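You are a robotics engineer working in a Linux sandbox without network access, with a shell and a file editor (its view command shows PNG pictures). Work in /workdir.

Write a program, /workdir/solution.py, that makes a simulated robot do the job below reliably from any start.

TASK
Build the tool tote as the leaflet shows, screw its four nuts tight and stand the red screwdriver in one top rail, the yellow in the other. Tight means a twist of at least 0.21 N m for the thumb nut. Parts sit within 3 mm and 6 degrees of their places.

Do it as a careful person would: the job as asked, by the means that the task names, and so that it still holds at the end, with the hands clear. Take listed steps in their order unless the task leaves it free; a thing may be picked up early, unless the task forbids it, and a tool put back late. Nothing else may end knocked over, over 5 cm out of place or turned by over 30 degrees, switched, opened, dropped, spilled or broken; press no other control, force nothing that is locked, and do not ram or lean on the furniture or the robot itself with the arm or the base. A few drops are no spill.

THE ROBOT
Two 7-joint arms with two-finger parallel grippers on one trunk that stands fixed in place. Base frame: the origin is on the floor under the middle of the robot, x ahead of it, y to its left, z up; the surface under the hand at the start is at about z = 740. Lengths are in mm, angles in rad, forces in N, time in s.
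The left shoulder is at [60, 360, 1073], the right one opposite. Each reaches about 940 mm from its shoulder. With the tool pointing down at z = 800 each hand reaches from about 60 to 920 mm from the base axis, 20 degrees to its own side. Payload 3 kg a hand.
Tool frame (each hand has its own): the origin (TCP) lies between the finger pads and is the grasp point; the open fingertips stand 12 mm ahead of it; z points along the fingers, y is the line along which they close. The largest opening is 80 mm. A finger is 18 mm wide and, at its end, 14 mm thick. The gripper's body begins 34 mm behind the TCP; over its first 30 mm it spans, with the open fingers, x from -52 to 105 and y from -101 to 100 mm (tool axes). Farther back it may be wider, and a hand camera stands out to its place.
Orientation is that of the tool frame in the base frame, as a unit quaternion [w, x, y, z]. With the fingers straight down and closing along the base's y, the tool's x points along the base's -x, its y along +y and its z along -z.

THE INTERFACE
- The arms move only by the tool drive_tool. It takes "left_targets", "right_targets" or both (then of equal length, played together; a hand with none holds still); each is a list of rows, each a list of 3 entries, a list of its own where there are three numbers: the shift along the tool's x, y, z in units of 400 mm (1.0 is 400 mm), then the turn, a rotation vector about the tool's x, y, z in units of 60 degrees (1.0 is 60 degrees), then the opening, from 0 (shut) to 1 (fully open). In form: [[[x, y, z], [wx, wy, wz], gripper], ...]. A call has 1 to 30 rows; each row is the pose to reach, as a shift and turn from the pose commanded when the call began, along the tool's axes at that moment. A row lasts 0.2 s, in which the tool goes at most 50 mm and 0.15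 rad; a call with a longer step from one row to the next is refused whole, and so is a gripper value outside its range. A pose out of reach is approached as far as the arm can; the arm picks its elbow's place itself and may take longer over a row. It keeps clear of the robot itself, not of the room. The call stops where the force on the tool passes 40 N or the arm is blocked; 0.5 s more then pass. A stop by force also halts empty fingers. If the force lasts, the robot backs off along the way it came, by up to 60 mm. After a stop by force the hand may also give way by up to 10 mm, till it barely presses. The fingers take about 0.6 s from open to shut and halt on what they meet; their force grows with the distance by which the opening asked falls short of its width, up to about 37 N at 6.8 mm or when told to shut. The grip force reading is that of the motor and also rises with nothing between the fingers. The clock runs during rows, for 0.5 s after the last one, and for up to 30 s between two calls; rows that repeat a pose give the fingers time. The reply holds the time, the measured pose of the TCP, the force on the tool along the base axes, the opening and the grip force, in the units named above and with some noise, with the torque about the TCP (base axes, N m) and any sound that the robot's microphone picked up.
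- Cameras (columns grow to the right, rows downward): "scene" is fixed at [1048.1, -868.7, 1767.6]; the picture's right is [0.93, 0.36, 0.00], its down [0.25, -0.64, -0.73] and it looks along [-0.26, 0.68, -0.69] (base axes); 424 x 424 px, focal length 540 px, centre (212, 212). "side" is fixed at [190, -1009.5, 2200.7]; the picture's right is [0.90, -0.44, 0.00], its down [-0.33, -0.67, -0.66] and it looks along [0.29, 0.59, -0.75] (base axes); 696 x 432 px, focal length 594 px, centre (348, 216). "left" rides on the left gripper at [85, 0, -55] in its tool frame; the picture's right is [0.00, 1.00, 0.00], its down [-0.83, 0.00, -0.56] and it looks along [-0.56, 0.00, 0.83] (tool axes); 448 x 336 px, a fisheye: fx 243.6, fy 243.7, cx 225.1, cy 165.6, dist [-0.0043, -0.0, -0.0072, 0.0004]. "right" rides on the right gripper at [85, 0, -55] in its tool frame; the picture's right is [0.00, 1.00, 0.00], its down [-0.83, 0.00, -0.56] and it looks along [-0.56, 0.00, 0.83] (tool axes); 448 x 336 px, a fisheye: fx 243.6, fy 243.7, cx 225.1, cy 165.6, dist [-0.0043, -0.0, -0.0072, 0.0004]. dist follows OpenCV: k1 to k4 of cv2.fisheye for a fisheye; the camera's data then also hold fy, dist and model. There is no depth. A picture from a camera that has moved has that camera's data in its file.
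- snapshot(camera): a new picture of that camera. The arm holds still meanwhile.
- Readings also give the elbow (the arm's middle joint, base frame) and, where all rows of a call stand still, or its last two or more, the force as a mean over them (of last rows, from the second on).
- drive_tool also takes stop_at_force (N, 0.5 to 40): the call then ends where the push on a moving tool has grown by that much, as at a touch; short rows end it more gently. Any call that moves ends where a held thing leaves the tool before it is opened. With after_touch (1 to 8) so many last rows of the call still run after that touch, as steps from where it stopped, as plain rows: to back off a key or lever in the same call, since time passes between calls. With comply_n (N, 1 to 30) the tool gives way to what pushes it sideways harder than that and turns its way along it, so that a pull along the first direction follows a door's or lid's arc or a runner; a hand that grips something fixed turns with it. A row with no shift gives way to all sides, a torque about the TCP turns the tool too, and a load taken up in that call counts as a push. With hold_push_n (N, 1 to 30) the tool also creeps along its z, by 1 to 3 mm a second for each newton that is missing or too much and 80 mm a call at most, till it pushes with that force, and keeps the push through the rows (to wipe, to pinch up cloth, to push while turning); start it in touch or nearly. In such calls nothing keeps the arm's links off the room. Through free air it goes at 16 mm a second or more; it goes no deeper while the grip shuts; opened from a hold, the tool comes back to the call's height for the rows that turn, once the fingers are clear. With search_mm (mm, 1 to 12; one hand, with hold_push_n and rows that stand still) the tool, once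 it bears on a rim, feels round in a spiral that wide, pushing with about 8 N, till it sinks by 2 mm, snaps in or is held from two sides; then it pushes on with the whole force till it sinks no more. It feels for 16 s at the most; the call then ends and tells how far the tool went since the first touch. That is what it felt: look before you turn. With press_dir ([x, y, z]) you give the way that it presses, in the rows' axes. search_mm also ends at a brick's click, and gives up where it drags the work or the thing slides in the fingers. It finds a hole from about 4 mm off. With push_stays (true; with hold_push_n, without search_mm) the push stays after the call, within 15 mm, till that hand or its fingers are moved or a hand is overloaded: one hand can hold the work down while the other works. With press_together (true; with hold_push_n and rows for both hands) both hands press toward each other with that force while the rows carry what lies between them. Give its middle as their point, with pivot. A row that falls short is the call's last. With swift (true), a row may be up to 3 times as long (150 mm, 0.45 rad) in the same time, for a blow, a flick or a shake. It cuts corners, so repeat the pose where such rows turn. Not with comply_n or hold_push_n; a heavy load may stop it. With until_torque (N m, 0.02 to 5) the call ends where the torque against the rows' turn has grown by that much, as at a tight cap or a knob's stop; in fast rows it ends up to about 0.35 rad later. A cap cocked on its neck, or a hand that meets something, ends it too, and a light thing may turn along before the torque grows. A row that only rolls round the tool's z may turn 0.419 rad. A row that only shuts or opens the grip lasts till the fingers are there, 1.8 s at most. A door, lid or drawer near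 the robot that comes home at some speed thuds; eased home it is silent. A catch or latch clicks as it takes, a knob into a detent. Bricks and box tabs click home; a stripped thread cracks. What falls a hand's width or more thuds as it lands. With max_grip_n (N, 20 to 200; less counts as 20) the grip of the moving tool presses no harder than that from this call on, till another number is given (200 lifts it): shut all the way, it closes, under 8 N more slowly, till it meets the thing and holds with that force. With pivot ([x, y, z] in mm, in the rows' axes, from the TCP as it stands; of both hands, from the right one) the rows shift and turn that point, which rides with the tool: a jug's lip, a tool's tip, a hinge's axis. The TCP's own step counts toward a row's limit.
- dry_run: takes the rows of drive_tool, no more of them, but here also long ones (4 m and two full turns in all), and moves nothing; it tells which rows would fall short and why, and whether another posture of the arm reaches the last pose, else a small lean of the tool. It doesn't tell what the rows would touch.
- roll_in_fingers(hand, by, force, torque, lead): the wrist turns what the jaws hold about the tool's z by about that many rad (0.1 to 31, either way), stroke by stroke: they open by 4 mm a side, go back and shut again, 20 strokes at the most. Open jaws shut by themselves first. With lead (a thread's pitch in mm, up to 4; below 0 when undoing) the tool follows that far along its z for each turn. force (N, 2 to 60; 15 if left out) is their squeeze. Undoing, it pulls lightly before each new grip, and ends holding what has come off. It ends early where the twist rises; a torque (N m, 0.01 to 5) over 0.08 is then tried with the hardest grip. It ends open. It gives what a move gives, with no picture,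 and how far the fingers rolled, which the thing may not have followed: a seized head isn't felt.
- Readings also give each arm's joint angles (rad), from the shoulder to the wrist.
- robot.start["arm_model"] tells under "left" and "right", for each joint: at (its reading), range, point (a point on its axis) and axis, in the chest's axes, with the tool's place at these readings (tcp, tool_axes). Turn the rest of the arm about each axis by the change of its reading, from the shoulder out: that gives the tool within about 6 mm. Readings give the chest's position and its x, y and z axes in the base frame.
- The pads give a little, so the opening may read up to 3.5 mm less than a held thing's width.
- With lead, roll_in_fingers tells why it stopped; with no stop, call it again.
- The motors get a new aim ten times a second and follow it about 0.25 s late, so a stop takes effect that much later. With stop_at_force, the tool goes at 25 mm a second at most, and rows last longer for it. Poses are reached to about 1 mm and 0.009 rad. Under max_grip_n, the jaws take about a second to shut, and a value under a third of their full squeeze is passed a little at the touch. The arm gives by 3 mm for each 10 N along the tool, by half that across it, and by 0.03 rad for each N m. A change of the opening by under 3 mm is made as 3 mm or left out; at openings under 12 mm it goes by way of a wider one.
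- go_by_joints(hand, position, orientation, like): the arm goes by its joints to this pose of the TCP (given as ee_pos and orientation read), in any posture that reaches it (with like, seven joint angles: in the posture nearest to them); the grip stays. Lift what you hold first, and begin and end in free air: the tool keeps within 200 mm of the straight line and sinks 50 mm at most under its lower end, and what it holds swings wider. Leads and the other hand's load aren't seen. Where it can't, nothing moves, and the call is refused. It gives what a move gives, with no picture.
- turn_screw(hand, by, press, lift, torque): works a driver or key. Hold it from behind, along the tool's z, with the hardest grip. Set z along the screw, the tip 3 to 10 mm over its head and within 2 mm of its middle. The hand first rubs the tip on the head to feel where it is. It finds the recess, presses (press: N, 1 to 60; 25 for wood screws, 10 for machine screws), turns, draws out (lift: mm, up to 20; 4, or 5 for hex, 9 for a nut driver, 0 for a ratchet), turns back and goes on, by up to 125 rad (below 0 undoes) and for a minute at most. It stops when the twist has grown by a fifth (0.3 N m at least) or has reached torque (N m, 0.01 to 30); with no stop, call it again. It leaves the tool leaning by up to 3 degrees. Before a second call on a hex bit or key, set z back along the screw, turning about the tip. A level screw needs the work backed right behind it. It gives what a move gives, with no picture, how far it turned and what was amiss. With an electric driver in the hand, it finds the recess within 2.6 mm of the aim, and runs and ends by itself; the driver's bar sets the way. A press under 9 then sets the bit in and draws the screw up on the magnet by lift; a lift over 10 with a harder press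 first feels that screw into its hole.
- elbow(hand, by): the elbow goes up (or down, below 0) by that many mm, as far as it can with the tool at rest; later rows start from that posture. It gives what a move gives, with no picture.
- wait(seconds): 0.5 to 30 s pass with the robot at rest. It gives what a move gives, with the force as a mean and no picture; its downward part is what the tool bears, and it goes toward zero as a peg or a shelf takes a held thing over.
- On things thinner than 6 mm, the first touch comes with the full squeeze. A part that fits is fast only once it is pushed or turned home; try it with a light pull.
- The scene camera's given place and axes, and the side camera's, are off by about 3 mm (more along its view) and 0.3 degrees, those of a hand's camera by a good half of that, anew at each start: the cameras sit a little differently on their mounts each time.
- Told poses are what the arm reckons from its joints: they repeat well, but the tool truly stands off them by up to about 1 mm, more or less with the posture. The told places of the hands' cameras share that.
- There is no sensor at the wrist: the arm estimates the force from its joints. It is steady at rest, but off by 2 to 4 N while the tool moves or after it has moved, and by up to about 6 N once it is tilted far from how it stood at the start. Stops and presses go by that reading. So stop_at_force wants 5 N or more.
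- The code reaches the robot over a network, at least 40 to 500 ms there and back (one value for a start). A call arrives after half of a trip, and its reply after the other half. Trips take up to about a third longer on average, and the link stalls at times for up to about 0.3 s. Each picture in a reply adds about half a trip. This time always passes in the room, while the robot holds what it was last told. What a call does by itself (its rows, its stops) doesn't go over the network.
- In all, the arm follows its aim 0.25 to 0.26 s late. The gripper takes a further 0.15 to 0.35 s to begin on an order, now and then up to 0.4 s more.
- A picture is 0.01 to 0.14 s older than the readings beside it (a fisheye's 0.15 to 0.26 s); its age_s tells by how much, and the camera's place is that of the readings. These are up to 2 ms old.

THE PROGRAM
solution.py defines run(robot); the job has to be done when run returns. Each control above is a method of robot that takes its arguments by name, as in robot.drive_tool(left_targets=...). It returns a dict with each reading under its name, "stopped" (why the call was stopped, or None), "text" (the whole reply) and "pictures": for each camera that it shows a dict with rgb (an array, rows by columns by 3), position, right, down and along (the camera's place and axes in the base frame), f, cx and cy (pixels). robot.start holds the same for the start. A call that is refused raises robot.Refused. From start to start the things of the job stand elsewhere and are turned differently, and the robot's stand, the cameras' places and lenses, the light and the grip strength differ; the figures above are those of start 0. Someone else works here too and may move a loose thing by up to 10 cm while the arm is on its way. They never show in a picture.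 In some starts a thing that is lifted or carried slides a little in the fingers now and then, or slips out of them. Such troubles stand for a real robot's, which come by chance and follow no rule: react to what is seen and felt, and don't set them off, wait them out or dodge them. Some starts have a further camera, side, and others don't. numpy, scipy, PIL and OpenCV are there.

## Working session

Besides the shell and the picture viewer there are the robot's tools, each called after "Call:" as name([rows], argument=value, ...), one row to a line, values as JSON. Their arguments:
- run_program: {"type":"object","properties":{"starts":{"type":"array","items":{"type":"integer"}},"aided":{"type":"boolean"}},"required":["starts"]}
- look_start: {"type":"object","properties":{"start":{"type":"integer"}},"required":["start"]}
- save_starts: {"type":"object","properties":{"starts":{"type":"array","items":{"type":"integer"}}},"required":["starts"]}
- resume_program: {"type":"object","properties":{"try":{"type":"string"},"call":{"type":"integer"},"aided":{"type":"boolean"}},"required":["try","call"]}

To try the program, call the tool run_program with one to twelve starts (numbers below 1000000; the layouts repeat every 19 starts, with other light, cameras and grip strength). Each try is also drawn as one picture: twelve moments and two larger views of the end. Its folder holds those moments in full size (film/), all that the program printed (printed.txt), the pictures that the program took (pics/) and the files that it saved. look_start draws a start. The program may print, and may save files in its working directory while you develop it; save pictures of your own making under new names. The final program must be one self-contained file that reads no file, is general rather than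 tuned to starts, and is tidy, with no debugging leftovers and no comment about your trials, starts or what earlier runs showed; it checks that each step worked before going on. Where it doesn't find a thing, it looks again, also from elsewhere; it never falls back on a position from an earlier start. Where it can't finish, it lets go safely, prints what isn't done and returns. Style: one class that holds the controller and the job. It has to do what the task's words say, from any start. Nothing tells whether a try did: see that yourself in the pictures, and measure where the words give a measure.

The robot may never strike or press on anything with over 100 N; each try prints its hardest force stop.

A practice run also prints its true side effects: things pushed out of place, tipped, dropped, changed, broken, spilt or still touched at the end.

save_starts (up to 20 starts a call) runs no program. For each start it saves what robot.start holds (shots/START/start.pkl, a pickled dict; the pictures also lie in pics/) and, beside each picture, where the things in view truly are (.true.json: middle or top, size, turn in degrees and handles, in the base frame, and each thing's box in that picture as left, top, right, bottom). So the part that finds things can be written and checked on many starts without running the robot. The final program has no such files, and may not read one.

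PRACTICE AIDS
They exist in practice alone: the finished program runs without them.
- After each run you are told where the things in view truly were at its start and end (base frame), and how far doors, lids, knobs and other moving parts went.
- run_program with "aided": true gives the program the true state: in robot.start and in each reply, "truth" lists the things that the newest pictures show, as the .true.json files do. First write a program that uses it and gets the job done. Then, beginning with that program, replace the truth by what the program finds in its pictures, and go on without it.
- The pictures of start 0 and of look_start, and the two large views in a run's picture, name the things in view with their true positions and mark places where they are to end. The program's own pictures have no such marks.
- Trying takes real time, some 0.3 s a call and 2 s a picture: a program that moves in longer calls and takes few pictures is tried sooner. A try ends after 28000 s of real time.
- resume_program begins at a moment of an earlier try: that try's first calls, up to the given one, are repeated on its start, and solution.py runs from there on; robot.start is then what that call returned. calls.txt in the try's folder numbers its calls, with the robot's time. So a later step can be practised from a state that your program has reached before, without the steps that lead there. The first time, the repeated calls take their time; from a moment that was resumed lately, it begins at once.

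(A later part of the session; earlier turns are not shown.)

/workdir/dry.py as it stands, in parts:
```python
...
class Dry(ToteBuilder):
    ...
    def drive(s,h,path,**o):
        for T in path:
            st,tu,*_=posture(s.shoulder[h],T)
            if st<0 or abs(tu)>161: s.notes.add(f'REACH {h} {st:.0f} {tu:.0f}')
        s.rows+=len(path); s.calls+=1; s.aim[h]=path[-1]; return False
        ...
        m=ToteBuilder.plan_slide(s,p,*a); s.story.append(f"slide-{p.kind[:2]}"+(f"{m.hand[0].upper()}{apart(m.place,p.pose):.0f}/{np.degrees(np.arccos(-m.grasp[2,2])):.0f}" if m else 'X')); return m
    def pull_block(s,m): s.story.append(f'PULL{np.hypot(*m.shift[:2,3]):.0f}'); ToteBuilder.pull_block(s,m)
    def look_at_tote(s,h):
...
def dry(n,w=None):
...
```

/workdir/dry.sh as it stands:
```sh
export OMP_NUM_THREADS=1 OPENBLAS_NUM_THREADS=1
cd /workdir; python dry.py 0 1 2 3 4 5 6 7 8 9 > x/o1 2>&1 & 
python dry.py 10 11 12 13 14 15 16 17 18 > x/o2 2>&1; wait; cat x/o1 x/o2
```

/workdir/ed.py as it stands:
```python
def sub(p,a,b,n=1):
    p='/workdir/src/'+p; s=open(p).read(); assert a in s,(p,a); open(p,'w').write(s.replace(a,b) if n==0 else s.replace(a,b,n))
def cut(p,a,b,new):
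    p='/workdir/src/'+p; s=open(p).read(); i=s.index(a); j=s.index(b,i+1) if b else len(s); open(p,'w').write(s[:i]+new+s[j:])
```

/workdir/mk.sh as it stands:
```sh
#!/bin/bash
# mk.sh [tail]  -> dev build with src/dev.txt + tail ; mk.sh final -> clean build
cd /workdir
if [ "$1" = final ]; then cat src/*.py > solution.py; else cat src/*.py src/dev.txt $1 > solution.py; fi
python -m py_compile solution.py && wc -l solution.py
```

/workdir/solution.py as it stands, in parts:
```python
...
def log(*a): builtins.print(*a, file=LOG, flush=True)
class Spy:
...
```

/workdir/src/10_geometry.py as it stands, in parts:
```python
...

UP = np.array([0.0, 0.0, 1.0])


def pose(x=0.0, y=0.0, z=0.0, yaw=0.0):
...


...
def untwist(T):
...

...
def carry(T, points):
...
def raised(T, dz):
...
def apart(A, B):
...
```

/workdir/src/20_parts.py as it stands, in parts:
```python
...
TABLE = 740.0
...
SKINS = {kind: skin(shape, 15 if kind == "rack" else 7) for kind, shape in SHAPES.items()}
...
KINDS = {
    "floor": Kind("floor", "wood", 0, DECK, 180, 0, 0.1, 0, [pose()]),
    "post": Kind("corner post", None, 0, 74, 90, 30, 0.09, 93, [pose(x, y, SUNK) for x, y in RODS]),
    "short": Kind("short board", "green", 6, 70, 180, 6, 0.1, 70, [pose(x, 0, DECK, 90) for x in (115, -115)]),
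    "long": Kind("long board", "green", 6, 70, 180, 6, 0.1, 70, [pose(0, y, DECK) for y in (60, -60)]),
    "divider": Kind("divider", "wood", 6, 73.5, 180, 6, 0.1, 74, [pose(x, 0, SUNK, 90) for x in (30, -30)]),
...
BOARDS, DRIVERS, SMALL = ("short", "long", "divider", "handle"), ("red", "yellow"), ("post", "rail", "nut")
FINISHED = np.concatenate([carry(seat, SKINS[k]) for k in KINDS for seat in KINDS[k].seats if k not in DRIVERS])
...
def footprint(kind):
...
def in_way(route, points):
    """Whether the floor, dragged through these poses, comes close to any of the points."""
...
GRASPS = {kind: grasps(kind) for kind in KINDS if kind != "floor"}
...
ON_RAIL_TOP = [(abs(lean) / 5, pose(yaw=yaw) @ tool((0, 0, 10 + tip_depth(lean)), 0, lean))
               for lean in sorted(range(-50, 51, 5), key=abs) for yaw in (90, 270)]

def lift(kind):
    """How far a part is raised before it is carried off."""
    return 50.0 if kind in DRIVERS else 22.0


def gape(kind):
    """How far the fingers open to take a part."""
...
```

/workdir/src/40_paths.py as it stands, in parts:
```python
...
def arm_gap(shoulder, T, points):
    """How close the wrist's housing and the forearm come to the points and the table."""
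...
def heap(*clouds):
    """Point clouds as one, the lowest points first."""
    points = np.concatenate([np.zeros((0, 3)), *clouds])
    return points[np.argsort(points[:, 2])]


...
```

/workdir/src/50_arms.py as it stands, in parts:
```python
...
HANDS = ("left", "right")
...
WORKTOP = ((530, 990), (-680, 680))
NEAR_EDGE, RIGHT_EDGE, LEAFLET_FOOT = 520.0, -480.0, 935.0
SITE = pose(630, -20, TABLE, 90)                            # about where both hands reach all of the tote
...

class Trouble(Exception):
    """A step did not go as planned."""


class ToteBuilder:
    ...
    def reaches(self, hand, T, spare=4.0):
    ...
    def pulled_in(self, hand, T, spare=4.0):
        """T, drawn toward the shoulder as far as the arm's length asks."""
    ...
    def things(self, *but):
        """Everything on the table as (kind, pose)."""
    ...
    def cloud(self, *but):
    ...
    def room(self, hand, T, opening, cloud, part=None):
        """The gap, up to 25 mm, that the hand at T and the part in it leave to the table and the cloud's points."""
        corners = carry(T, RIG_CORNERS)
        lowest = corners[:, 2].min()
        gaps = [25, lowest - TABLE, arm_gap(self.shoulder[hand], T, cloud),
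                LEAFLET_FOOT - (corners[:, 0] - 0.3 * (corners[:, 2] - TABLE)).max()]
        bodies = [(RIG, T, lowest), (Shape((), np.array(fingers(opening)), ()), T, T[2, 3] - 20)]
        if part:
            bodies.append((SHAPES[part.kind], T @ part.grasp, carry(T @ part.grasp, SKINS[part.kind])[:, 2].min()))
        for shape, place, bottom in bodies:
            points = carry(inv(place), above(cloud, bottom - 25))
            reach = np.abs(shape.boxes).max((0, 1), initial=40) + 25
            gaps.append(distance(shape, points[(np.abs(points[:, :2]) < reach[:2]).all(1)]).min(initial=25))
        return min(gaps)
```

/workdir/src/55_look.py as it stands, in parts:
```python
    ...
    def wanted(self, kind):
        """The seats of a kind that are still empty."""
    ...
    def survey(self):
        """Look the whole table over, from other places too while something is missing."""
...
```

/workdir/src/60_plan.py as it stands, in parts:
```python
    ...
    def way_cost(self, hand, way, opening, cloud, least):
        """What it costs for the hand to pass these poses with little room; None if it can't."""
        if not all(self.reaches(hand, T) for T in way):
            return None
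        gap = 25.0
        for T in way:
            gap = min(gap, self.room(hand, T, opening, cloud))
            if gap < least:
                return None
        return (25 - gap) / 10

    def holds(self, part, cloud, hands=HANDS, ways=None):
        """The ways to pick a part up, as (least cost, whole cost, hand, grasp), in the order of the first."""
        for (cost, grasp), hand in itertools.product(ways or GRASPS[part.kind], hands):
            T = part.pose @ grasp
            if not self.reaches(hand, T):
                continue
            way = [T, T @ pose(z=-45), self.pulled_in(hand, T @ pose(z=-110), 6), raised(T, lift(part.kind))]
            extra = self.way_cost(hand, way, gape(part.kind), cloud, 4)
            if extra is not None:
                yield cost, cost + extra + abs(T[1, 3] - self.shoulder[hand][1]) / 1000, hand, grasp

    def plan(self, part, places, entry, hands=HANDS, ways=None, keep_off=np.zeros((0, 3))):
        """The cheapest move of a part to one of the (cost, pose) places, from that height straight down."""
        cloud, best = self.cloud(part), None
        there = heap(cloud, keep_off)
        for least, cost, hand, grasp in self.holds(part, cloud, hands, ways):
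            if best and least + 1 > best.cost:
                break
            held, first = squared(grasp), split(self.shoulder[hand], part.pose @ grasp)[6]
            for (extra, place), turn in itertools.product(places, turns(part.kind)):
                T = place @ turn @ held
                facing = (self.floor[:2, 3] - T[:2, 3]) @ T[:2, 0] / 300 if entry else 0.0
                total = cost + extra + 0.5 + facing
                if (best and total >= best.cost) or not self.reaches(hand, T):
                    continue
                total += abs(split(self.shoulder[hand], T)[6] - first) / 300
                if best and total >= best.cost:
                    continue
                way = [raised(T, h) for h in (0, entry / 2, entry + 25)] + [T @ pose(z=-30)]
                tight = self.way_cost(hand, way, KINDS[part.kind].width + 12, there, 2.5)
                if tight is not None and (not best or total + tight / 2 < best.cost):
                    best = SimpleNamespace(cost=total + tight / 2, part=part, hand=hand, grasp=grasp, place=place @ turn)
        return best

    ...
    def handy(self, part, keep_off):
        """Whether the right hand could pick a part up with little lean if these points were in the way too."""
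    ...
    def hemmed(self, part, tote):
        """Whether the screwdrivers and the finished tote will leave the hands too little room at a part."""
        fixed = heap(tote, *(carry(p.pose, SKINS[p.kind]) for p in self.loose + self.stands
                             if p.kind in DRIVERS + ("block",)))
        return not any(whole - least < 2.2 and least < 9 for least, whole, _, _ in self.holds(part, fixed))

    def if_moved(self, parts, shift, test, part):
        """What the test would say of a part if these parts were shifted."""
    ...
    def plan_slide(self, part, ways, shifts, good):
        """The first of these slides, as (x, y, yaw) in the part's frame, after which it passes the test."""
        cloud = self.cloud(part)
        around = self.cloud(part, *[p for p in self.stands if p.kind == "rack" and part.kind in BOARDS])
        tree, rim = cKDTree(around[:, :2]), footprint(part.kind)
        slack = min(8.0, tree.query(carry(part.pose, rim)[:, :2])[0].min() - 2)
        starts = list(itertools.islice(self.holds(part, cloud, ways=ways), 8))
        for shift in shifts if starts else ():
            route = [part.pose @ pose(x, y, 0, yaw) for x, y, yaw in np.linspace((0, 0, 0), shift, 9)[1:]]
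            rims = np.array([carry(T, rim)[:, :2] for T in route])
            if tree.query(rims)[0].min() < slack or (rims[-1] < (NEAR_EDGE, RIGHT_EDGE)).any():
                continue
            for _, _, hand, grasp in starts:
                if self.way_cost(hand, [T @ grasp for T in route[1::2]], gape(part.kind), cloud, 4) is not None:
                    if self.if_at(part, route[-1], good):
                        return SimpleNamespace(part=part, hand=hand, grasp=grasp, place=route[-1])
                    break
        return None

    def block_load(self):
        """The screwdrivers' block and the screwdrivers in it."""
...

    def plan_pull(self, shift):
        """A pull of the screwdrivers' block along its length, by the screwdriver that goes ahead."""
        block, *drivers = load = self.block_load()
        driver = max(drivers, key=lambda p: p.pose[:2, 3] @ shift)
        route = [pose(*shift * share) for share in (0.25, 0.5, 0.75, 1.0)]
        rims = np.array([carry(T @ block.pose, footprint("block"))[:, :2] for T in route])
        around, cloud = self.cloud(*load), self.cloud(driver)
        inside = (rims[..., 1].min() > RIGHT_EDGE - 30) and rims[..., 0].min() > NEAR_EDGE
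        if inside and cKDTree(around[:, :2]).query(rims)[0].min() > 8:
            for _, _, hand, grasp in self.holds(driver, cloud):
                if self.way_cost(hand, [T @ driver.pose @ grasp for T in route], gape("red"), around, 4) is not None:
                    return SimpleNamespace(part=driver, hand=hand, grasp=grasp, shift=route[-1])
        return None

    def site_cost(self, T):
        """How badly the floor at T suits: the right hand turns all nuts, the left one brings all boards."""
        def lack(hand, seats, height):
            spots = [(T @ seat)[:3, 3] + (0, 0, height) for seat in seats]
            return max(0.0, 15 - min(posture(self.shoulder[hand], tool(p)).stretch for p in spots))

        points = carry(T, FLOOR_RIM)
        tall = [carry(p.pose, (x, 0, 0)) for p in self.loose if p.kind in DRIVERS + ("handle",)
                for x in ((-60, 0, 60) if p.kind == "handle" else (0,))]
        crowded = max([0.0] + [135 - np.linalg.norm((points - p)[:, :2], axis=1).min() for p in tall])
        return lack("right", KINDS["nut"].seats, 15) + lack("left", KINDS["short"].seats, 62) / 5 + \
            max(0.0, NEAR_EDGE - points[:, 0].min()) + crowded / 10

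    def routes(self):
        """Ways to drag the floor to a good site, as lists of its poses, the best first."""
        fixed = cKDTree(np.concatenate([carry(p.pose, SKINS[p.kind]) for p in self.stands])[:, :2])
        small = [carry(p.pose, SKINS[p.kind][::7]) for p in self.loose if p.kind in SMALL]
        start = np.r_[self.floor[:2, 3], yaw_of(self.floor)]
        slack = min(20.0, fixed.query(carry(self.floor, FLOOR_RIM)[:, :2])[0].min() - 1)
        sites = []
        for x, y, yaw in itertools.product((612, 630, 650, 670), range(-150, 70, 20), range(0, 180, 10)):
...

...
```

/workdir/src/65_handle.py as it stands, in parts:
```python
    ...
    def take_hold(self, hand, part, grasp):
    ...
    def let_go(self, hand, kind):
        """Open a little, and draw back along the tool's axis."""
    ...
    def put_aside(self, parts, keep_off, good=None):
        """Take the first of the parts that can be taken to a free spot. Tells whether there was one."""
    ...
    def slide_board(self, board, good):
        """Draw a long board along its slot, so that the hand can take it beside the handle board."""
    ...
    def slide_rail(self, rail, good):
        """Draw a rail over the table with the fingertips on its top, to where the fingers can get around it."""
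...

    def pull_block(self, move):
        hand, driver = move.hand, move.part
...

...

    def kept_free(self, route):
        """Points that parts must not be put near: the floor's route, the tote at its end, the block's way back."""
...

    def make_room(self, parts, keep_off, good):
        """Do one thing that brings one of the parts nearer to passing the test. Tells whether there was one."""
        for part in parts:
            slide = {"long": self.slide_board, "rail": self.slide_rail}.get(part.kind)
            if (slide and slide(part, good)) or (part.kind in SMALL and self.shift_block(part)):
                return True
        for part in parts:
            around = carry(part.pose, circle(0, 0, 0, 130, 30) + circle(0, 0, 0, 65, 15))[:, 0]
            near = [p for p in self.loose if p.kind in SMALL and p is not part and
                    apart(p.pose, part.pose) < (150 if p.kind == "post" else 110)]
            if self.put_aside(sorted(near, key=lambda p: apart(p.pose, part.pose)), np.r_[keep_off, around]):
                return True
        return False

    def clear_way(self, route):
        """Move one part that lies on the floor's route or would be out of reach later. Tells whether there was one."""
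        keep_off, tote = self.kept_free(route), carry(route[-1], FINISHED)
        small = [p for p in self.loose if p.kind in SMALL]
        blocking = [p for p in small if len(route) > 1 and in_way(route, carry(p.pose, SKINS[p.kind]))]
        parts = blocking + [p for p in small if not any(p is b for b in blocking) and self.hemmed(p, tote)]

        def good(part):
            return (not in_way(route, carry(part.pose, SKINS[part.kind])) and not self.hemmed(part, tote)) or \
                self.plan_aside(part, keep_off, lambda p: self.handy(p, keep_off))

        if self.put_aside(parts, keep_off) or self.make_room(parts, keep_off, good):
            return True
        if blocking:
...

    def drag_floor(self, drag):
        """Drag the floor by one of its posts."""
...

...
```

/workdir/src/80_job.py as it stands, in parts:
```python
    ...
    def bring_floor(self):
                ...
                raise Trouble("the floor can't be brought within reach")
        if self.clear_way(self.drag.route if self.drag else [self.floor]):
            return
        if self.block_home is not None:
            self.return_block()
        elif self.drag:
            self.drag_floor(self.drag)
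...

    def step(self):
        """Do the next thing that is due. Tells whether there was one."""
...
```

View /workdir/v/a.png

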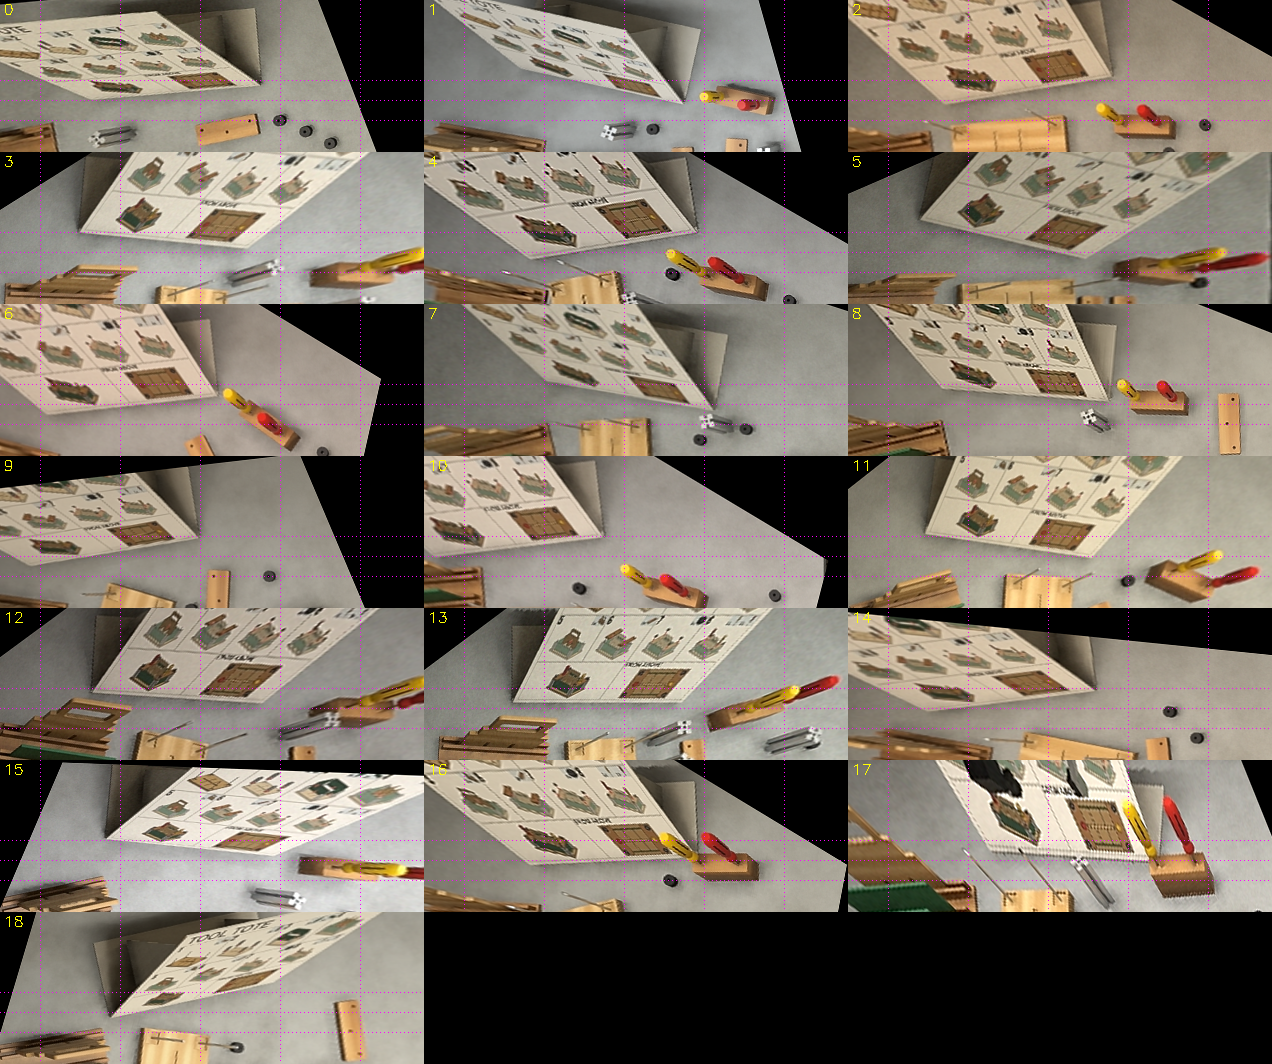

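```bash
cd /workdir && python - <<'E'
from ed import *
sub('50_arms.py','''NEAR_EDGE, RIGHT_EDGE, LEAFLET_FOOT = 520.0, -480.0, 935.0''','''NEAR_EDGE, RIGHT_EDGE = 520.0, -480.0                       # the table reaches at least this far
LEAFLET_FOOT, LEAFLET_END = 935.0, -215.0                   # the leaflet leans back from beyond this x, left of this y''')
sub('50_arms.py','''        gaps = [25, lowest - TABLE, arm_gap(self.shoulder[hand], T, cloud),
                LEAFLET_FOOT - (corners[:, 0] - 0.3 * (corners[:, 2] - TABLE)).max()]''','''        leaflet = np.maximum(LEAFLET_FOOT + 0.3 * (corners[:, 2] - TABLE) - corners[:, 0], LEAFLET_END - corners[:, 1])
        gaps = [25, lowest - TABLE, leaflet.min() + 10, arm_gap(self.shoulder[hand], T, cloud)]''')
cut('60_plan.py','    def holds','    def plan(','''    def approach(self, hand, part, grasp):
        """The poses that the hand passes to take a part."""
        T = part.pose @ grasp
        return [T, T @ pose(z=-45), self.pulled_in(hand, T @ pose(z=-110), 6), raised(T, lift(part.kind))]

    def holds(self, part, cloud, hands=HANDS, ways=None):
        """The ways to get hold of a part, those with the cheapest grasp first."""
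        for (cost, grasp), hand in itertools.product(ways or GRASPS[part.kind], hands):
            T = part.pose @ grasp
            tight = self.reaches(hand, T) and self.way_cost(hand, self.approach(hand, part, grasp), gape(part.kind), cloud, 4)
            if tight:
                yield Hold(hand, grasp, cost, tight + abs(T[1, 3] - self.shoulder[hand][1]) / 1000)

''')
sub('60_plan.py','''little room; None if it can't."""''','''little room; 0 if it can't."""''')
sub('60_plan.py','''            return None
        gap = 25.0''','''            return 0.0
        gap = 25.0''')
sub('60_plan.py','''                return None
        return (25 - gap) / 10''','''                return 0.0
        return (26 - gap) / 10''')
sub('60_plan.py','''        for least, cost, hand, grasp in self.holds(part, cloud, hands, ways):
            if best and least + 1 > best.cost:''','''        for hand, grasp, cost, cramp in self.holds(part, cloud, hands, ways):
            if best and cost + 1 > best.cost:''')
sub('60_plan.py','total = cost + extra + 0.5 + facing','total = cost + cramp + extra + 0.5 + facing')
sub('60_plan.py','if tight is not None and (','if tight and (')
sub('60_plan.py',' is not None:',':',0)
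sub('60_plan.py','for _, _, hand, grasp in','for hand, grasp, _, _ in',0)
sub('60_plan.py','''return not any(whole - least < 2.2 and least < 9 for least, whole, _, _ in self.holds(part, fixed))''','''return not any(hold.cramp < 2.2 and hold.cost < 9 for hold in self.holds(part, fixed))''')
sub('50_arms.py','''

class Trouble''','''
# cost: of the grasp itself; cramp: what little room and a long way add to it
Hold = namedtuple("Hold", "hand grasp cost cramp")


class Trouble''')
cut('60_plan.py','    def plan_pull','    def site_cost','''    def small(self, *but):
        return [p for p in self.loose if p.kind in SMALL and not any(p is b for b in but)]

    def plan_pull(self, shift):
        """A pull of the screwdrivers' block along its length by the screwdriver that goes ahead, small parts apart."""
        block, *drivers = load = self.block_load()
        driver = max(drivers, key=lambda p: p.pose[:2, 3] @ shift)
        route = [pose(*shift * share) for share in (0.25, 0.5, 0.75, 1.0)]
        swept = np.concatenate([carry(T @ block.pose, footprint("block")) for T in route])
        around = self.cloud(*load, *self.small())
        right = min([RIGHT_EDGE] + [T[1, 3] for _, T in self.things()]) - 30
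        if (swept[:, :2] > (NEAR_EDGE, right)).all() and cKDTree(around[:, :2]).query(swept[:, :2])[0].min() > 8:
            for hand, grasp, _, _ in self.holds(driver, self.cloud(driver)):
                if self.way_cost(hand, [T @ driver.pose @ grasp for T in route], gape("red"), self.cloud(*load), 4):
                    return SimpleNamespace(part=driver, hand=hand, grasp=grasp, shift=route[-1], swept=swept)
        return None

''')
cut('65_handle.py','    def pull_block','    def kept_free','''    def pull_block(self, move, keep_off):
        """Pull the screwdrivers' block, unless a part has to be taken out of its way first."""
        tree = cKDTree(move.swept[:, :2])
        blocking = [p for p in self.small() if tree.query(carry(p.pose, footprint(p.kind))[:, :2])[0].min() < 8]
        if blocking:
            return self.put_aside(blocking, np.r_[keep_off, move.swept])
        hand, driver, block = move.hand, move.part, self.block_load()[0]
        self.block_home = block.pose if self.block_home is None else self.block_home
        self.take_hold(hand, driver, move.grasp)
        start = self.aim[hand]
        self.move(hand, move.shift @ start, step=8, stop_at_force=12)
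        for part in self.block_load():
            part.pose = pose(*(self.aim[hand] - start)[:2, 3]) @ part.pose
        self.let_go(hand, driver.kind)
        if apart(block.pose, self.block_home) < 20:
            self.block_home = None
        return True

    def shift_block(self, part, keep_off):
        """Pull the screwdrivers' block aside if only that lets a hand get at the part."""
        def in_reach(p):
            return any(hold.cramp < 2.2 for hold in self.holds(p, self.cloud(*self.small()), ways=touches(p.kind)))

        load = self.block_load()
        if len(load) == 3 and not in_reach(part):
            for length, side in itertools.product((40, 70, 100, 130, 160), (1, -1)):
                shift = load[0].pose[:2, 0] * side * length
                move = self.if_moved(load, pose(*shift), in_reach, part) and self.plan_pull(shift)
                if move and self.pull_block(move, keep_off):
                    return True
        return False

    def return_block(self, keep_off):
        """Pull the screwdrivers' block back to where it stood."""
        block = self.block_load()[0]
        along = block.pose[:2, 0]
        move = self.plan_pull(along * (along @ (self.block_home - block.pose)[:2, 3]))
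        if not (move and self.pull_block(move, keep_off)):
            raise Trouble("the screwdrivers' block can't be put back")

    def clear_around(self, part, keep_off):
        """Take away one of the small parts that keep the hand from this one."""
        others = self.small(part)
        for hold in itertools.islice(self.holds(part, self.cloud(part, *others), ways=touches(part.kind)), 12):
            way = self.approach(hold.hand, part, hold.grasp)

            def clear(p):
                return self.way_cost(hold.hand, way, gape(part.kind), heap(carry(p.pose, SKINS[p.kind])), 4)

            if self.put_aside([p for p in others if not clear(p)], keep_off, lambda p: clear(p) and self.handy(p, keep_off)):
                return True
        return False

''')
cut('65_handle.py','    def make_room','    def drag_floor','''    def make_room(self, parts, keep_off, good):
        """Do one thing that brings one of the parts nearer to passing the test. Tells whether there was one."""
        return any(p.kind == "long" and self.slide_board(p, good) for p in parts) or \\
            any(p.kind == "rail" and self.slide_rail(p, good) for p in parts) or \\
            any(p.kind in SMALL and self.shift_block(p, keep_off) for p in parts) or \\
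            any(self.clear_around(p, keep_off) for p in parts)

    def clear_way(self, route):
        """Move one part that lies on the floor's route or would be out of reach later. Tells whether there was one."""
        keep_off, tote = self.kept_free(route), carry(route[-1], FINISHED)
        blocking = [p for p in self.small() if len(route) > 1 and in_way(route, carry(p.pose, SKINS[p.kind]))]
        parts = blocking + [p for p in self.small(*blocking) if self.hemmed(p, tote)]
        if self.put_aside(parts, keep_off):
            return True
        stuck = [p for p in parts if not self.handy(p, NOTHING)]

        def good(part):
            return (any(part is p for p in stuck) and self.handy(part, NOTHING)) or \\
                not (in_way(route, carry(part.pose, SKINS[part.kind])) or self.hemmed(part, tote))

        if self.make_room(parts, keep_off, good):
            return True
        if blocking:
            raise Trouble(f"a {KINDS[blocking[0].kind].name} lies in the floor's way")
        return False

''')
sub('20_parts.py','def lift(','''def touches(kind):
    """All the ways in which a hand can move a part."""
    return sorted(GRASPS[kind] + (ON_RAIL_TOP if kind == "rail" else []), key=lambda way: way[0])


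def lift(''')
sub('10_geometry.py','UP = np.array([0.0, 0.0, 1.0])','UP = np.array([0.0, 0.0, 1.0])\nNOTHING = np.zeros((0, 3))')
sub('60_plan.py','keep_off=np.zeros((0, 3))','keep_off=NOTHING')
sub('40_paths.py','[np.zeros((0, 3)), *clouds]','[NOTHING, *clouds]')
sub('80_job.py','''            self.return_block()
        elif self.drag:''','''            self.return_block(self.kept_free(route))
        elif self.drag:''')
sub('80_job.py','''        if self.clear_way(self.drag.route if self.drag else [self.floor]):''','''        route = self.drag.route if self.drag else [self.floor]
        if self.clear_way(route):''')
sub('80_job.py','self.return_block()','self.return_block(keep_off)')
sub('60_plan.py','''        small = [carry(p.pose, SKINS[p.kind][::7]) for p in self.loose if p.kind in SMALL]''','''        small = [carry(p.pose, footprint(p.kind)) for p in self.small()]''')
s=open('dry.py').read()
s=s.replace("def pull_block(s,m): s.story.append(f'PULL{np.hypot(*m.shift[:2,3]):.0f}'); ToteBuilder.pull_block(s,m)","def pull_block(s,m,k): s.story.append(f'PULL{np.hypot(*m.shift[:2,3]):.0f}'); return ToteBuilder.pull_block(s,m,k)")
s=s.replace("s.notes.add(f'REACH {h} {st:.0f} {tu:.0f}')","s.notes.add(f'REACH {h} {st:.0f} {tu:.0f} {s.story[-1:]} {traceback.extract_stack()[-3].name} {traceback.extract_stack()[-4].name}')")
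open('dry.py','w').write(s)
E
timeout 570 bash dry.sh || cat x/o1 x/o2
```

```text
0 poR poL poR/5 poL/10 slide-raL30/15 raR> slide-raX PULL100 slide-raX nuR>/10 nuR>/45$15 slide-raX PULL100 slide-raX DRAG(630,10,100|3) slide-raX .. .. haL raR slide-raX TROUBLE a top rail can't be brought to its place [555s cpu 12]
1 poR poR poL raR>/15$7 nuR> DRAG(612,-30,90|0) poL>/35$10 poL/5 nuR>/35$12 .. .. haL raR raR nuR nuR nuR>/5 nuR nuR>/5 nuR reR/30$8 yeR/40$9 [745s cpu 25]
2 poR poL poR> raR>$5 DRAG(630,-50,100|0) poR poR .. .. haL raR raR>/10$7 raR nuR nuR nuR>/25$8 nuR nuR>/15 nuR reR/5 yeR/10 [725s cpu 22]
3 poR poR slide-raR30/0 raR>$4 DRAG(650,-10,-70|0) poR poR/25$7 .. .. haL raR raR nuR nuR nuR nuR reR/10 yeR/10 [612s cpu 15]
4 poR poR raR>$4 slide-raR42/0 PULL40 nuR>/35$13 PULL40 DRAG(650,-90,-110|0) poR poR .. .. haL raR raR/35$15 nuR nuR nuR nuR reR yeR/10 [704s cpu 25]
5 poR poL nuR> nuR> slide-raR30/10 raR>$5 raR>/20$10 DRAG(630,10,100|0) poR poR .. .. haL raR raR nuR nuR nuR>/10$5 nuR nuR>/10 nuR reR/10 yeR/20$5 [742s cpu 31]
6 poL poR poR raR> nuR> nuR> raR> DRAG(612,-10,90|0) poR .. .. haL raR raR nuR nuR nuR nuR reR/5 yeR/30$7 [711s cpu 22]
7 poR poR raR> DRAG(630,-90,-100|0) poR poR/15$5 .. .. haL raR raR nuR nuR>/15 nuR nuR>/10 nuR nuR>/5 nuR reR yeR [671s cpu 25]
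8 poR poR poR/5 nuR> nuR> poR>/30$9 DRAG(630,10,100|0) poR .. .. haL raR raR/5 nuR nuR nuR nuR reR/35$9 yeR/40$9 [650s cpu 19]
9 poL poR raR> nuR> raR>$6 raR>$7 raR>$7 raR>$7 raR>$7 raR>$7 raR>$7 raR>$7 raR>$7 raR>$7 raR>$7 raR>$7 raR>$7 raR>$7 raR>$7 raR>$7 raR>$7 raR>$7 raR>$7 raR>$7 raR>$7 raR>$7 raR>$7 raR>$7 raR>$7 raR>$7 raR>$7 raR>$7 raR>$7 [726s cpu 70]
10 poR poR/10 raR> raR>$5 nuR> DRAG(612,-30,90|0) poR poR .. .. haL/6$7 raR raR nuR nuR nuR nuL>/40$15 nuR reR yeR/10 [721s cpu 35]
11 poR poR raR>/5$7 DRAG(630,-30,80|0) poR poR .. .. haL raR raR nuR nuR nuR nuR>/20$8 nuR reR yeR/15 [631s cpu 13]
12 poR poR/5 raR> DRAG(650,10,110|0) poR poR/15$5 .. .. haL raR raR nuR nuR nuR nuR>/15$6 nuR reR/20$5 yeR/20$5 REACH left -2 56 ['haL'] take_hold take_hold REACH left -2 56 ['haL'] pick pick [638s cpu 20]
13 poR poR DRAG(612,10,90|0) poR poR/20$6 .. .. haL raR raR nuR nuR nuR nuR reR/25$7 yeR/20$5 [587s cpu 14]
14 poL poR poR raR>$5 DRAG(630,-70,80|0) poR .. .. haL raR raR$5 nuR nuR nuR>/10$5 nuR TROUBLE a thumb nut can't be brought to its place [575s cpu 14]
15 poR poR poR DRAG(612,10,-90|0) poR/15$6 .. .. haL raR raR nuR nuR nuR nuR reR/25$6 yeR/30$8 [568s cpu 11]
16 poR poR raR> nuR>/40$14 DRAG(630,-30,80|0) poR poR .. .. haL raR raR nuR nuR nuR nuR reR/25$7 yeR/30$7 [646s cpu 18]
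17 poR poR nuR> slide-raR90/0 DRAG(650,-90,-110|0) poR poR/10 .. .. haL raR raR>/5$8 raR nuR nuR nuR nuR reR/10 yeR/10 [651s cpu 30]
18 poR poR poR> raR> nuR> poR> nuR>/20$7 DRAG(650,10,-70|0) poR poR .. .. haL raR raR nuR nuR nuR nuR>/15$6 nuR reR yeR [727s cpu 25]
```

```bash
cd /workdir
cat > x/full.txt <<'E'
STATE = None
def checkpoint(b, i):
    pickle.dump((b.robot.n, {k: v for k, v in b.__dict__.items() if k not in ('robot', 'now')}), open(f'ck{i:02d}.pkl', 'wb'))
    log(f"== ck{i} call {b.robot.n} t={b.robot.last['time_s']} built {len(b.built) - 1} cpu {time.process_time():.0f}")
def begin(robot):
    robot = Spy(robot)
    if STATE:
        import base64
        robot.n, d = pickle.loads(base64.b64decode(STATE)); b = ToteBuilder.__new__(ToteBuilder); b.__dict__.update(d); b.robot = robot; b.now = robot.start
        return b
    b = ToteBuilder(robot); b.survey(); log('mount', untwist(b.mount['left']), untwist(b.mount['right']), 'floor', untwist(b.floor))
    return b
def run(robot):
    try:
        b = begin(robot)
        for i in range(60):
            checkpoint(b, i)
            if not b.wanted('rail'): break
            if not b.step(): break
    except Exception: log(traceback.format_exc()[-700:])
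E
cat > rs.py <<'E'
# rs.py RUN START CK [tail] : build a resume version; prints the call number
import sys,pickle,base64,subprocess
n,s,k=map(int,sys.argv[1:4]); d=open(f'runs/{n:03d}_start{s}/ck{k:02d}.pkl','rb').read()
t=open('x/full.txt').read().replace('STATE = None','STATE = %r'%base64.b64encode(d))
if len(sys.argv)>4: t+='\n'+open(sys.argv[4]).read()
open('x/tmp.txt','w').write(t); subprocess.run(['./mk.sh','x/tmp.txt']); print('call',pickle.loads(d)[0])
E
./mk.sh x/full.txt
```

```text
1491 solution.py
```

Call:
run_program(starts=[13,3,15,11], aided=true)

```text
start 13: the program ran to its end; ended at 0 s after 0 calls; force stops 0; side effects: none; picture: runs/011_start13/film.png
truly, at the start (base frame, mm): tote floor middle [722.0, 66.0, 793.0], turned -178.0 degrees; slotted corner post middle [842.0, -368.0, 777.0], turned -21.0 degrees; slotted corner post middle [861.0, -72.0, 777.0], turned 2.0 degrees; slotted corner post middle [590.0, -376.0, 777.0], turned -169.0 degrees; slotted corner post middle [782.0, -74.0, 777.0], turned -127.0 degrees; long side board middle [718.0, 339.0, 781.0], turned -94.0 degrees; short end board middle [588.0, 278.0, 781.0], turned -94.0 degrees; notched divider middle [650.0, 272.0, 783.0], turned -94.0 degrees; long side board middle [781.0, 335.0, 781.0], turned -94.0 degrees; short end board middle [597.0, 418.0, 781.0], turned -94.0 degrees; notched divider middle [660.0, 415.0, 783.0], turned -94.0 degrees; handle board middle [844.0, 331.0, 820.0], turned -94.0 degrees; top rail middle [784.0, -169.0, 745.0], turned 95.0 degrees; short screwdriver middle [927.0, -315.0, 812.0], turned -76.0 degrees; top rail middle [719.0, -301.0, 745.0], turned 150.0 degrees; short screwdriver middle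 [906.0, -230.0, 812.0], turned -76.0 degrees
truly, at the end (base frame, mm): tote floor middle [722.0, 66.0, 793.0], turned -178.0 degrees; slotted corner post middle [842.0, -368.0, 777.0], turned -21.0 degrees; slotted corner post middle [861.0, -72.0, 777.0], turned 2.0 degrees; slotted corner post middle [590.0, -376.0, 777.0], turned -169.0 degrees; slotted corner post middle [782.0, -74.0, 777.0], turned -127.0 degrees; long side board middle [718.0, 339.0, 781.0], turned -94.0 degrees; short end board middle [588.0, 278.0, 781.0], turned -94.0 degrees; notched divider middle [650.0, 272.0, 783.0], turned -94.0 degrees; long side board middle [781.0, 335.0, 781.0], turned -94.0 degrees; short end board middle [597.0, 418.0, 781.0], turned -94.0 degrees; notched divider middle [660.0, 415.0, 783.0], turned -94.0 degrees; handle board middle [844.0, 331.0, 820.0], turned -94.0 degrees; top rail middle [784.0, -169.0, 745.0], turned 95.0 degrees; short screwdriver middle [927.0, -315.0, 812.0], turned -76.0 degrees; top rail middle [719.0, -301.0, 745.0], turned 150.0 degrees; short screwdriver middle [906.0, -230.0, 812.0], turned -76.0 degrees

start 3: the program ran to its end; ended at 0 s after 0 calls; force stops 0; side effects: none; picture: runs/011_start3/film.png
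truly, at the start (base frame, mm): tote floor middle [720.0, 44.0, 793.0], turned 175.0 degrees; slotted corner post middle [552.0, -130.0, 777.0], turned -17.0 degrees; slotted corner post middle [801.0, -295.0, 777.0], turned -92.0 degrees; slotted corner post middle [884.0, -86.0, 777.0], turned 32.0 degrees; slotted corner post middle [758.0, -88.0, 777.0], turned 106.0 degrees; long side board middle [722.0, 360.0, 781.0], turned -92.0 degrees; short end board middle [594.0, 294.0, 781.0], turned -92.0 degrees; notched divider middle [657.0, 290.0, 783.0], turned -92.0 degrees; long side board middle [785.0, 358.0, 781.0], turned -92.0 degrees; short end board middle [598.0, 434.0, 781.0], turned -92.0 degrees; notched divider middle [661.0, 434.0, 783.0], turned -92.0 degrees; handle board middle [848.0, 356.0, 820.0], turned -92.0 degrees; top rail middle [722.0, -150.0, 745.0], turned 91.0 degrees; short screwdriver middle [882.0, -384.0, 812.0], turned -92.0 degrees; top rail middle [746.0, -220.0, 745.0], turned -89.0 degrees; short screwdriver middle [886.0, -296.0, 812.0], turned -92.0 degrees
truly, at the end (base frame, mm): tote floor middle [720.0, 44.0, 793.0], turned 175.0 degrees; slotted corner post middle [552.0, -130.0, 777.0], turned -17.0 degrees; slotted corner post middle [801.0, -295.0, 777.0], turned -92.0 degrees; slotted corner post middle [884.0, -86.0, 777.0], turned 32.0 degrees; slotted corner post middle [758.0, -88.0, 777.0], turned 106.0 degrees; long side board middle [722.0, 360.0, 781.0], turned -92.0 degrees; short end board middle [594.0, 294.0, 781.0], turned -92.0 degrees; notched divider middle [657.0, 290.0, 783.0], turned -92.0 degrees; long side board middle [785.0, 358.0, 781.0], turned -92.0 degrees; short end board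 middle [598.0, 434.0, 781.0], turned -92.0 degrees; notched divider middle [661.0, 434.0, 783.0], turned -92.0 degrees; handle board middle [848.0, 356.0, 820.0], turned -92.0 degrees; top rail middle [722.0, -150.0, 745.0], turned 91.0 degrees; short screwdriver middle [882.0, -384.0, 812.0], turned -92.0 degrees; top rail middle [746.0, -220.0, 745.0], turned -89.0 degrees; short screwdriver middle [886.0, -296.0, 812.0], turned -92.0 degrees

start 15: the program ran to its end; ended at 0 s after 0 calls; force stops 0; side effects: none; picture: runs/011_start15/film.png
truly, at the start (base frame, mm): tote floor middle [705.0, 18.0, 793.0], turned -86.0 degrees; slotted corner post middle [761.0, -348.0, 777.0], turned -98.0 degrees; slotted corner post middle [580.0, -133.0, 777.0], turned -79.0 degrees; slotted corner post middle [864.0, -149.0, 777.0], turned -126.0 degrees; slotted corner post middle [672.0, -407.0, 777.0], turned -94.0 degrees; long side board middle [742.0, 342.0, 781.0], turned -78.0 degrees; short end board middle [634.0, 247.0, 781.0], turned -78.0 degrees; notched divider middle [696.0, 259.0, 783.0], turned -78.0 degrees; long side board middle [803.0, 356.0, 781.0], turned -78.0 degrees; short end board middle [604.0, 384.0, 781.0], turned -78.0 degrees; notched divider middle [665.0, 399.0, 783.0], turned -78.0 degrees; handle board middle [865.0, 369.0, 820.0], turned -78.0 degrees; top rail middle [735.0, -191.0, 745.0], turned 79.0 degrees; short screwdriver middle [929.0, -360.0, 812.0], turned -96.0 degrees; top rail middle [723.0, -282.0, 745.0], turned -89.0 degrees; short screwdriver middle [939.0, -272.0, 812.0], turned -96.0 degrees
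truly, at the end (base frame, mm): tote floor middle [705.0, 18.0, 793.0], turned -86.0 degrees; slotted corner post middle [761.0, -348.0, 777.0], turned -98.0 degrees; slotted corner post middle [580.0, -133.0, 777.0], turned -79.0 degrees; slotted corner post middle [864.0, -149.0, 777.0], turned -126.0 degrees; slotted corner post middle [672.0, -407.0, 777.0], turned -94.0 degrees; long side board middle [742.0, 342.0, 781.0], turned -78.0 degrees; short end board middle [634.0, 247.0, 781.0], turned -78.0 degrees; notched divider middle [696.0, 259.0, 783.0], turned -78.0 degrees; long side board middle [803.0, 356.0, 781.0], turned -78.0 degrees; short end board middle [604.0, 384.0, 781.0], turned -78.0 degrees; notched divider middle [665.0, 399.0, 783.0], turned -78.0 degrees; handle board middle [865.0, 369.0, 820.0], turned -78.0 degrees; top rail middle [735.0, -191.0, 745.0], turned 79.0 degrees; short screwdriver middle [929.0, -360.0, 812.0], turned -96.0 degrees; top rail middle [723.0, -282.0, 745.0], turned -89.0 degrees; short screwdriver middle [939.0, -272.0, 812.0], turned -96.0 degrees

start 11: the program ran to its end; ended at 0 s after 0 calls; force stops 0; side effects: none; picture: runs/011_start11/film.png
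truly, at the start (base frame, mm): tote floor middle [758.0, 44.0, 793.0], turned 176.0 degrees; slotted corner post middle [577.0, -143.0, 777.0], turned -82.0 degrees; slotted corner post middle [662.0, -325.0, 777.0], turned 31.0 degrees; slotted corner post middle [584.0, -85.0, 777.0], turned 176.0 degrees; slotted corner post middle [726.0, -328.0, 777.0], turned 35.0 degrees; long side board middle [718.0, 333.0, 781.0], turned -74.0 degrees; short end board middle [616.0, 231.0, 781.0], turned -74.0 degrees; notched divider middle [677.0, 246.0, 783.0], turned -74.0 degrees; long side board middle [779.0, 350.0, 781.0], turned -74.0 degrees; short end board middle [578.0, 366.0, 781.0], turned -74.0 degrees; notched divider middle [638.0, 385.0, 783.0], turned -74.0 degrees; handle board middle [839.0, 367.0, 820.0], turned -74.0 degrees; top rail middle [757.0, -140.0, 745.0], turned 109.0 degrees; short screwdriver middle [861.0, -343.0, 812.0], turned -114.0 degrees; top rail middle [711.0, -242.0, 745.0], turned -88.0 degrees; short screwdriver middle [896.0, -263.0, 812.0], turned -114.0 degrees
truly, at the end (base frame, mm): tote floor middle [758.0, 44.0, 793.0], turned 176.0 degrees; slotted corner post middle [577.0, -143.0, 777.0], turned -82.0 degrees; slotted corner post middle [662.0, -325.0, 777.0], turned 31.0 degrees; slotted corner post middle [584.0, -85.0, 777.0], turned 176.0 degrees; slotted corner post middle [726.0, -328.0, 777.0], turned 35.0 degrees; long side board middle [718.0, 333.0, 781.0], turned -74.0 degrees; short end board middle [616.0, 231.0, 781.0], turned -74.0 degrees; notched divider middle [677.0, 246.0, 783.0], turned -74.0 degrees; long side board middle [779.0, 350.0, 781.0], turned -74.0 degrees; short end board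 middle [578.0, 366.0, 781.0], turned -74.0 degrees; notched divider middle [638.0, 385.0, 783.0], turned -74.0 degrees; handle board middle [839.0, 367.0, 820.0], turned -74.0 degrees; top rail middle [757.0, -140.0, 745.0], turned 109.0 degrees; short screwdriver middle [861.0, -343.0, 812.0], turned -114.0 degrees; top rail middle [711.0, -242.0, 745.0], turned -88.0 degrees; short screwdriver middle [896.0, -263.0, 812.0], turned -114.0 degrees
```

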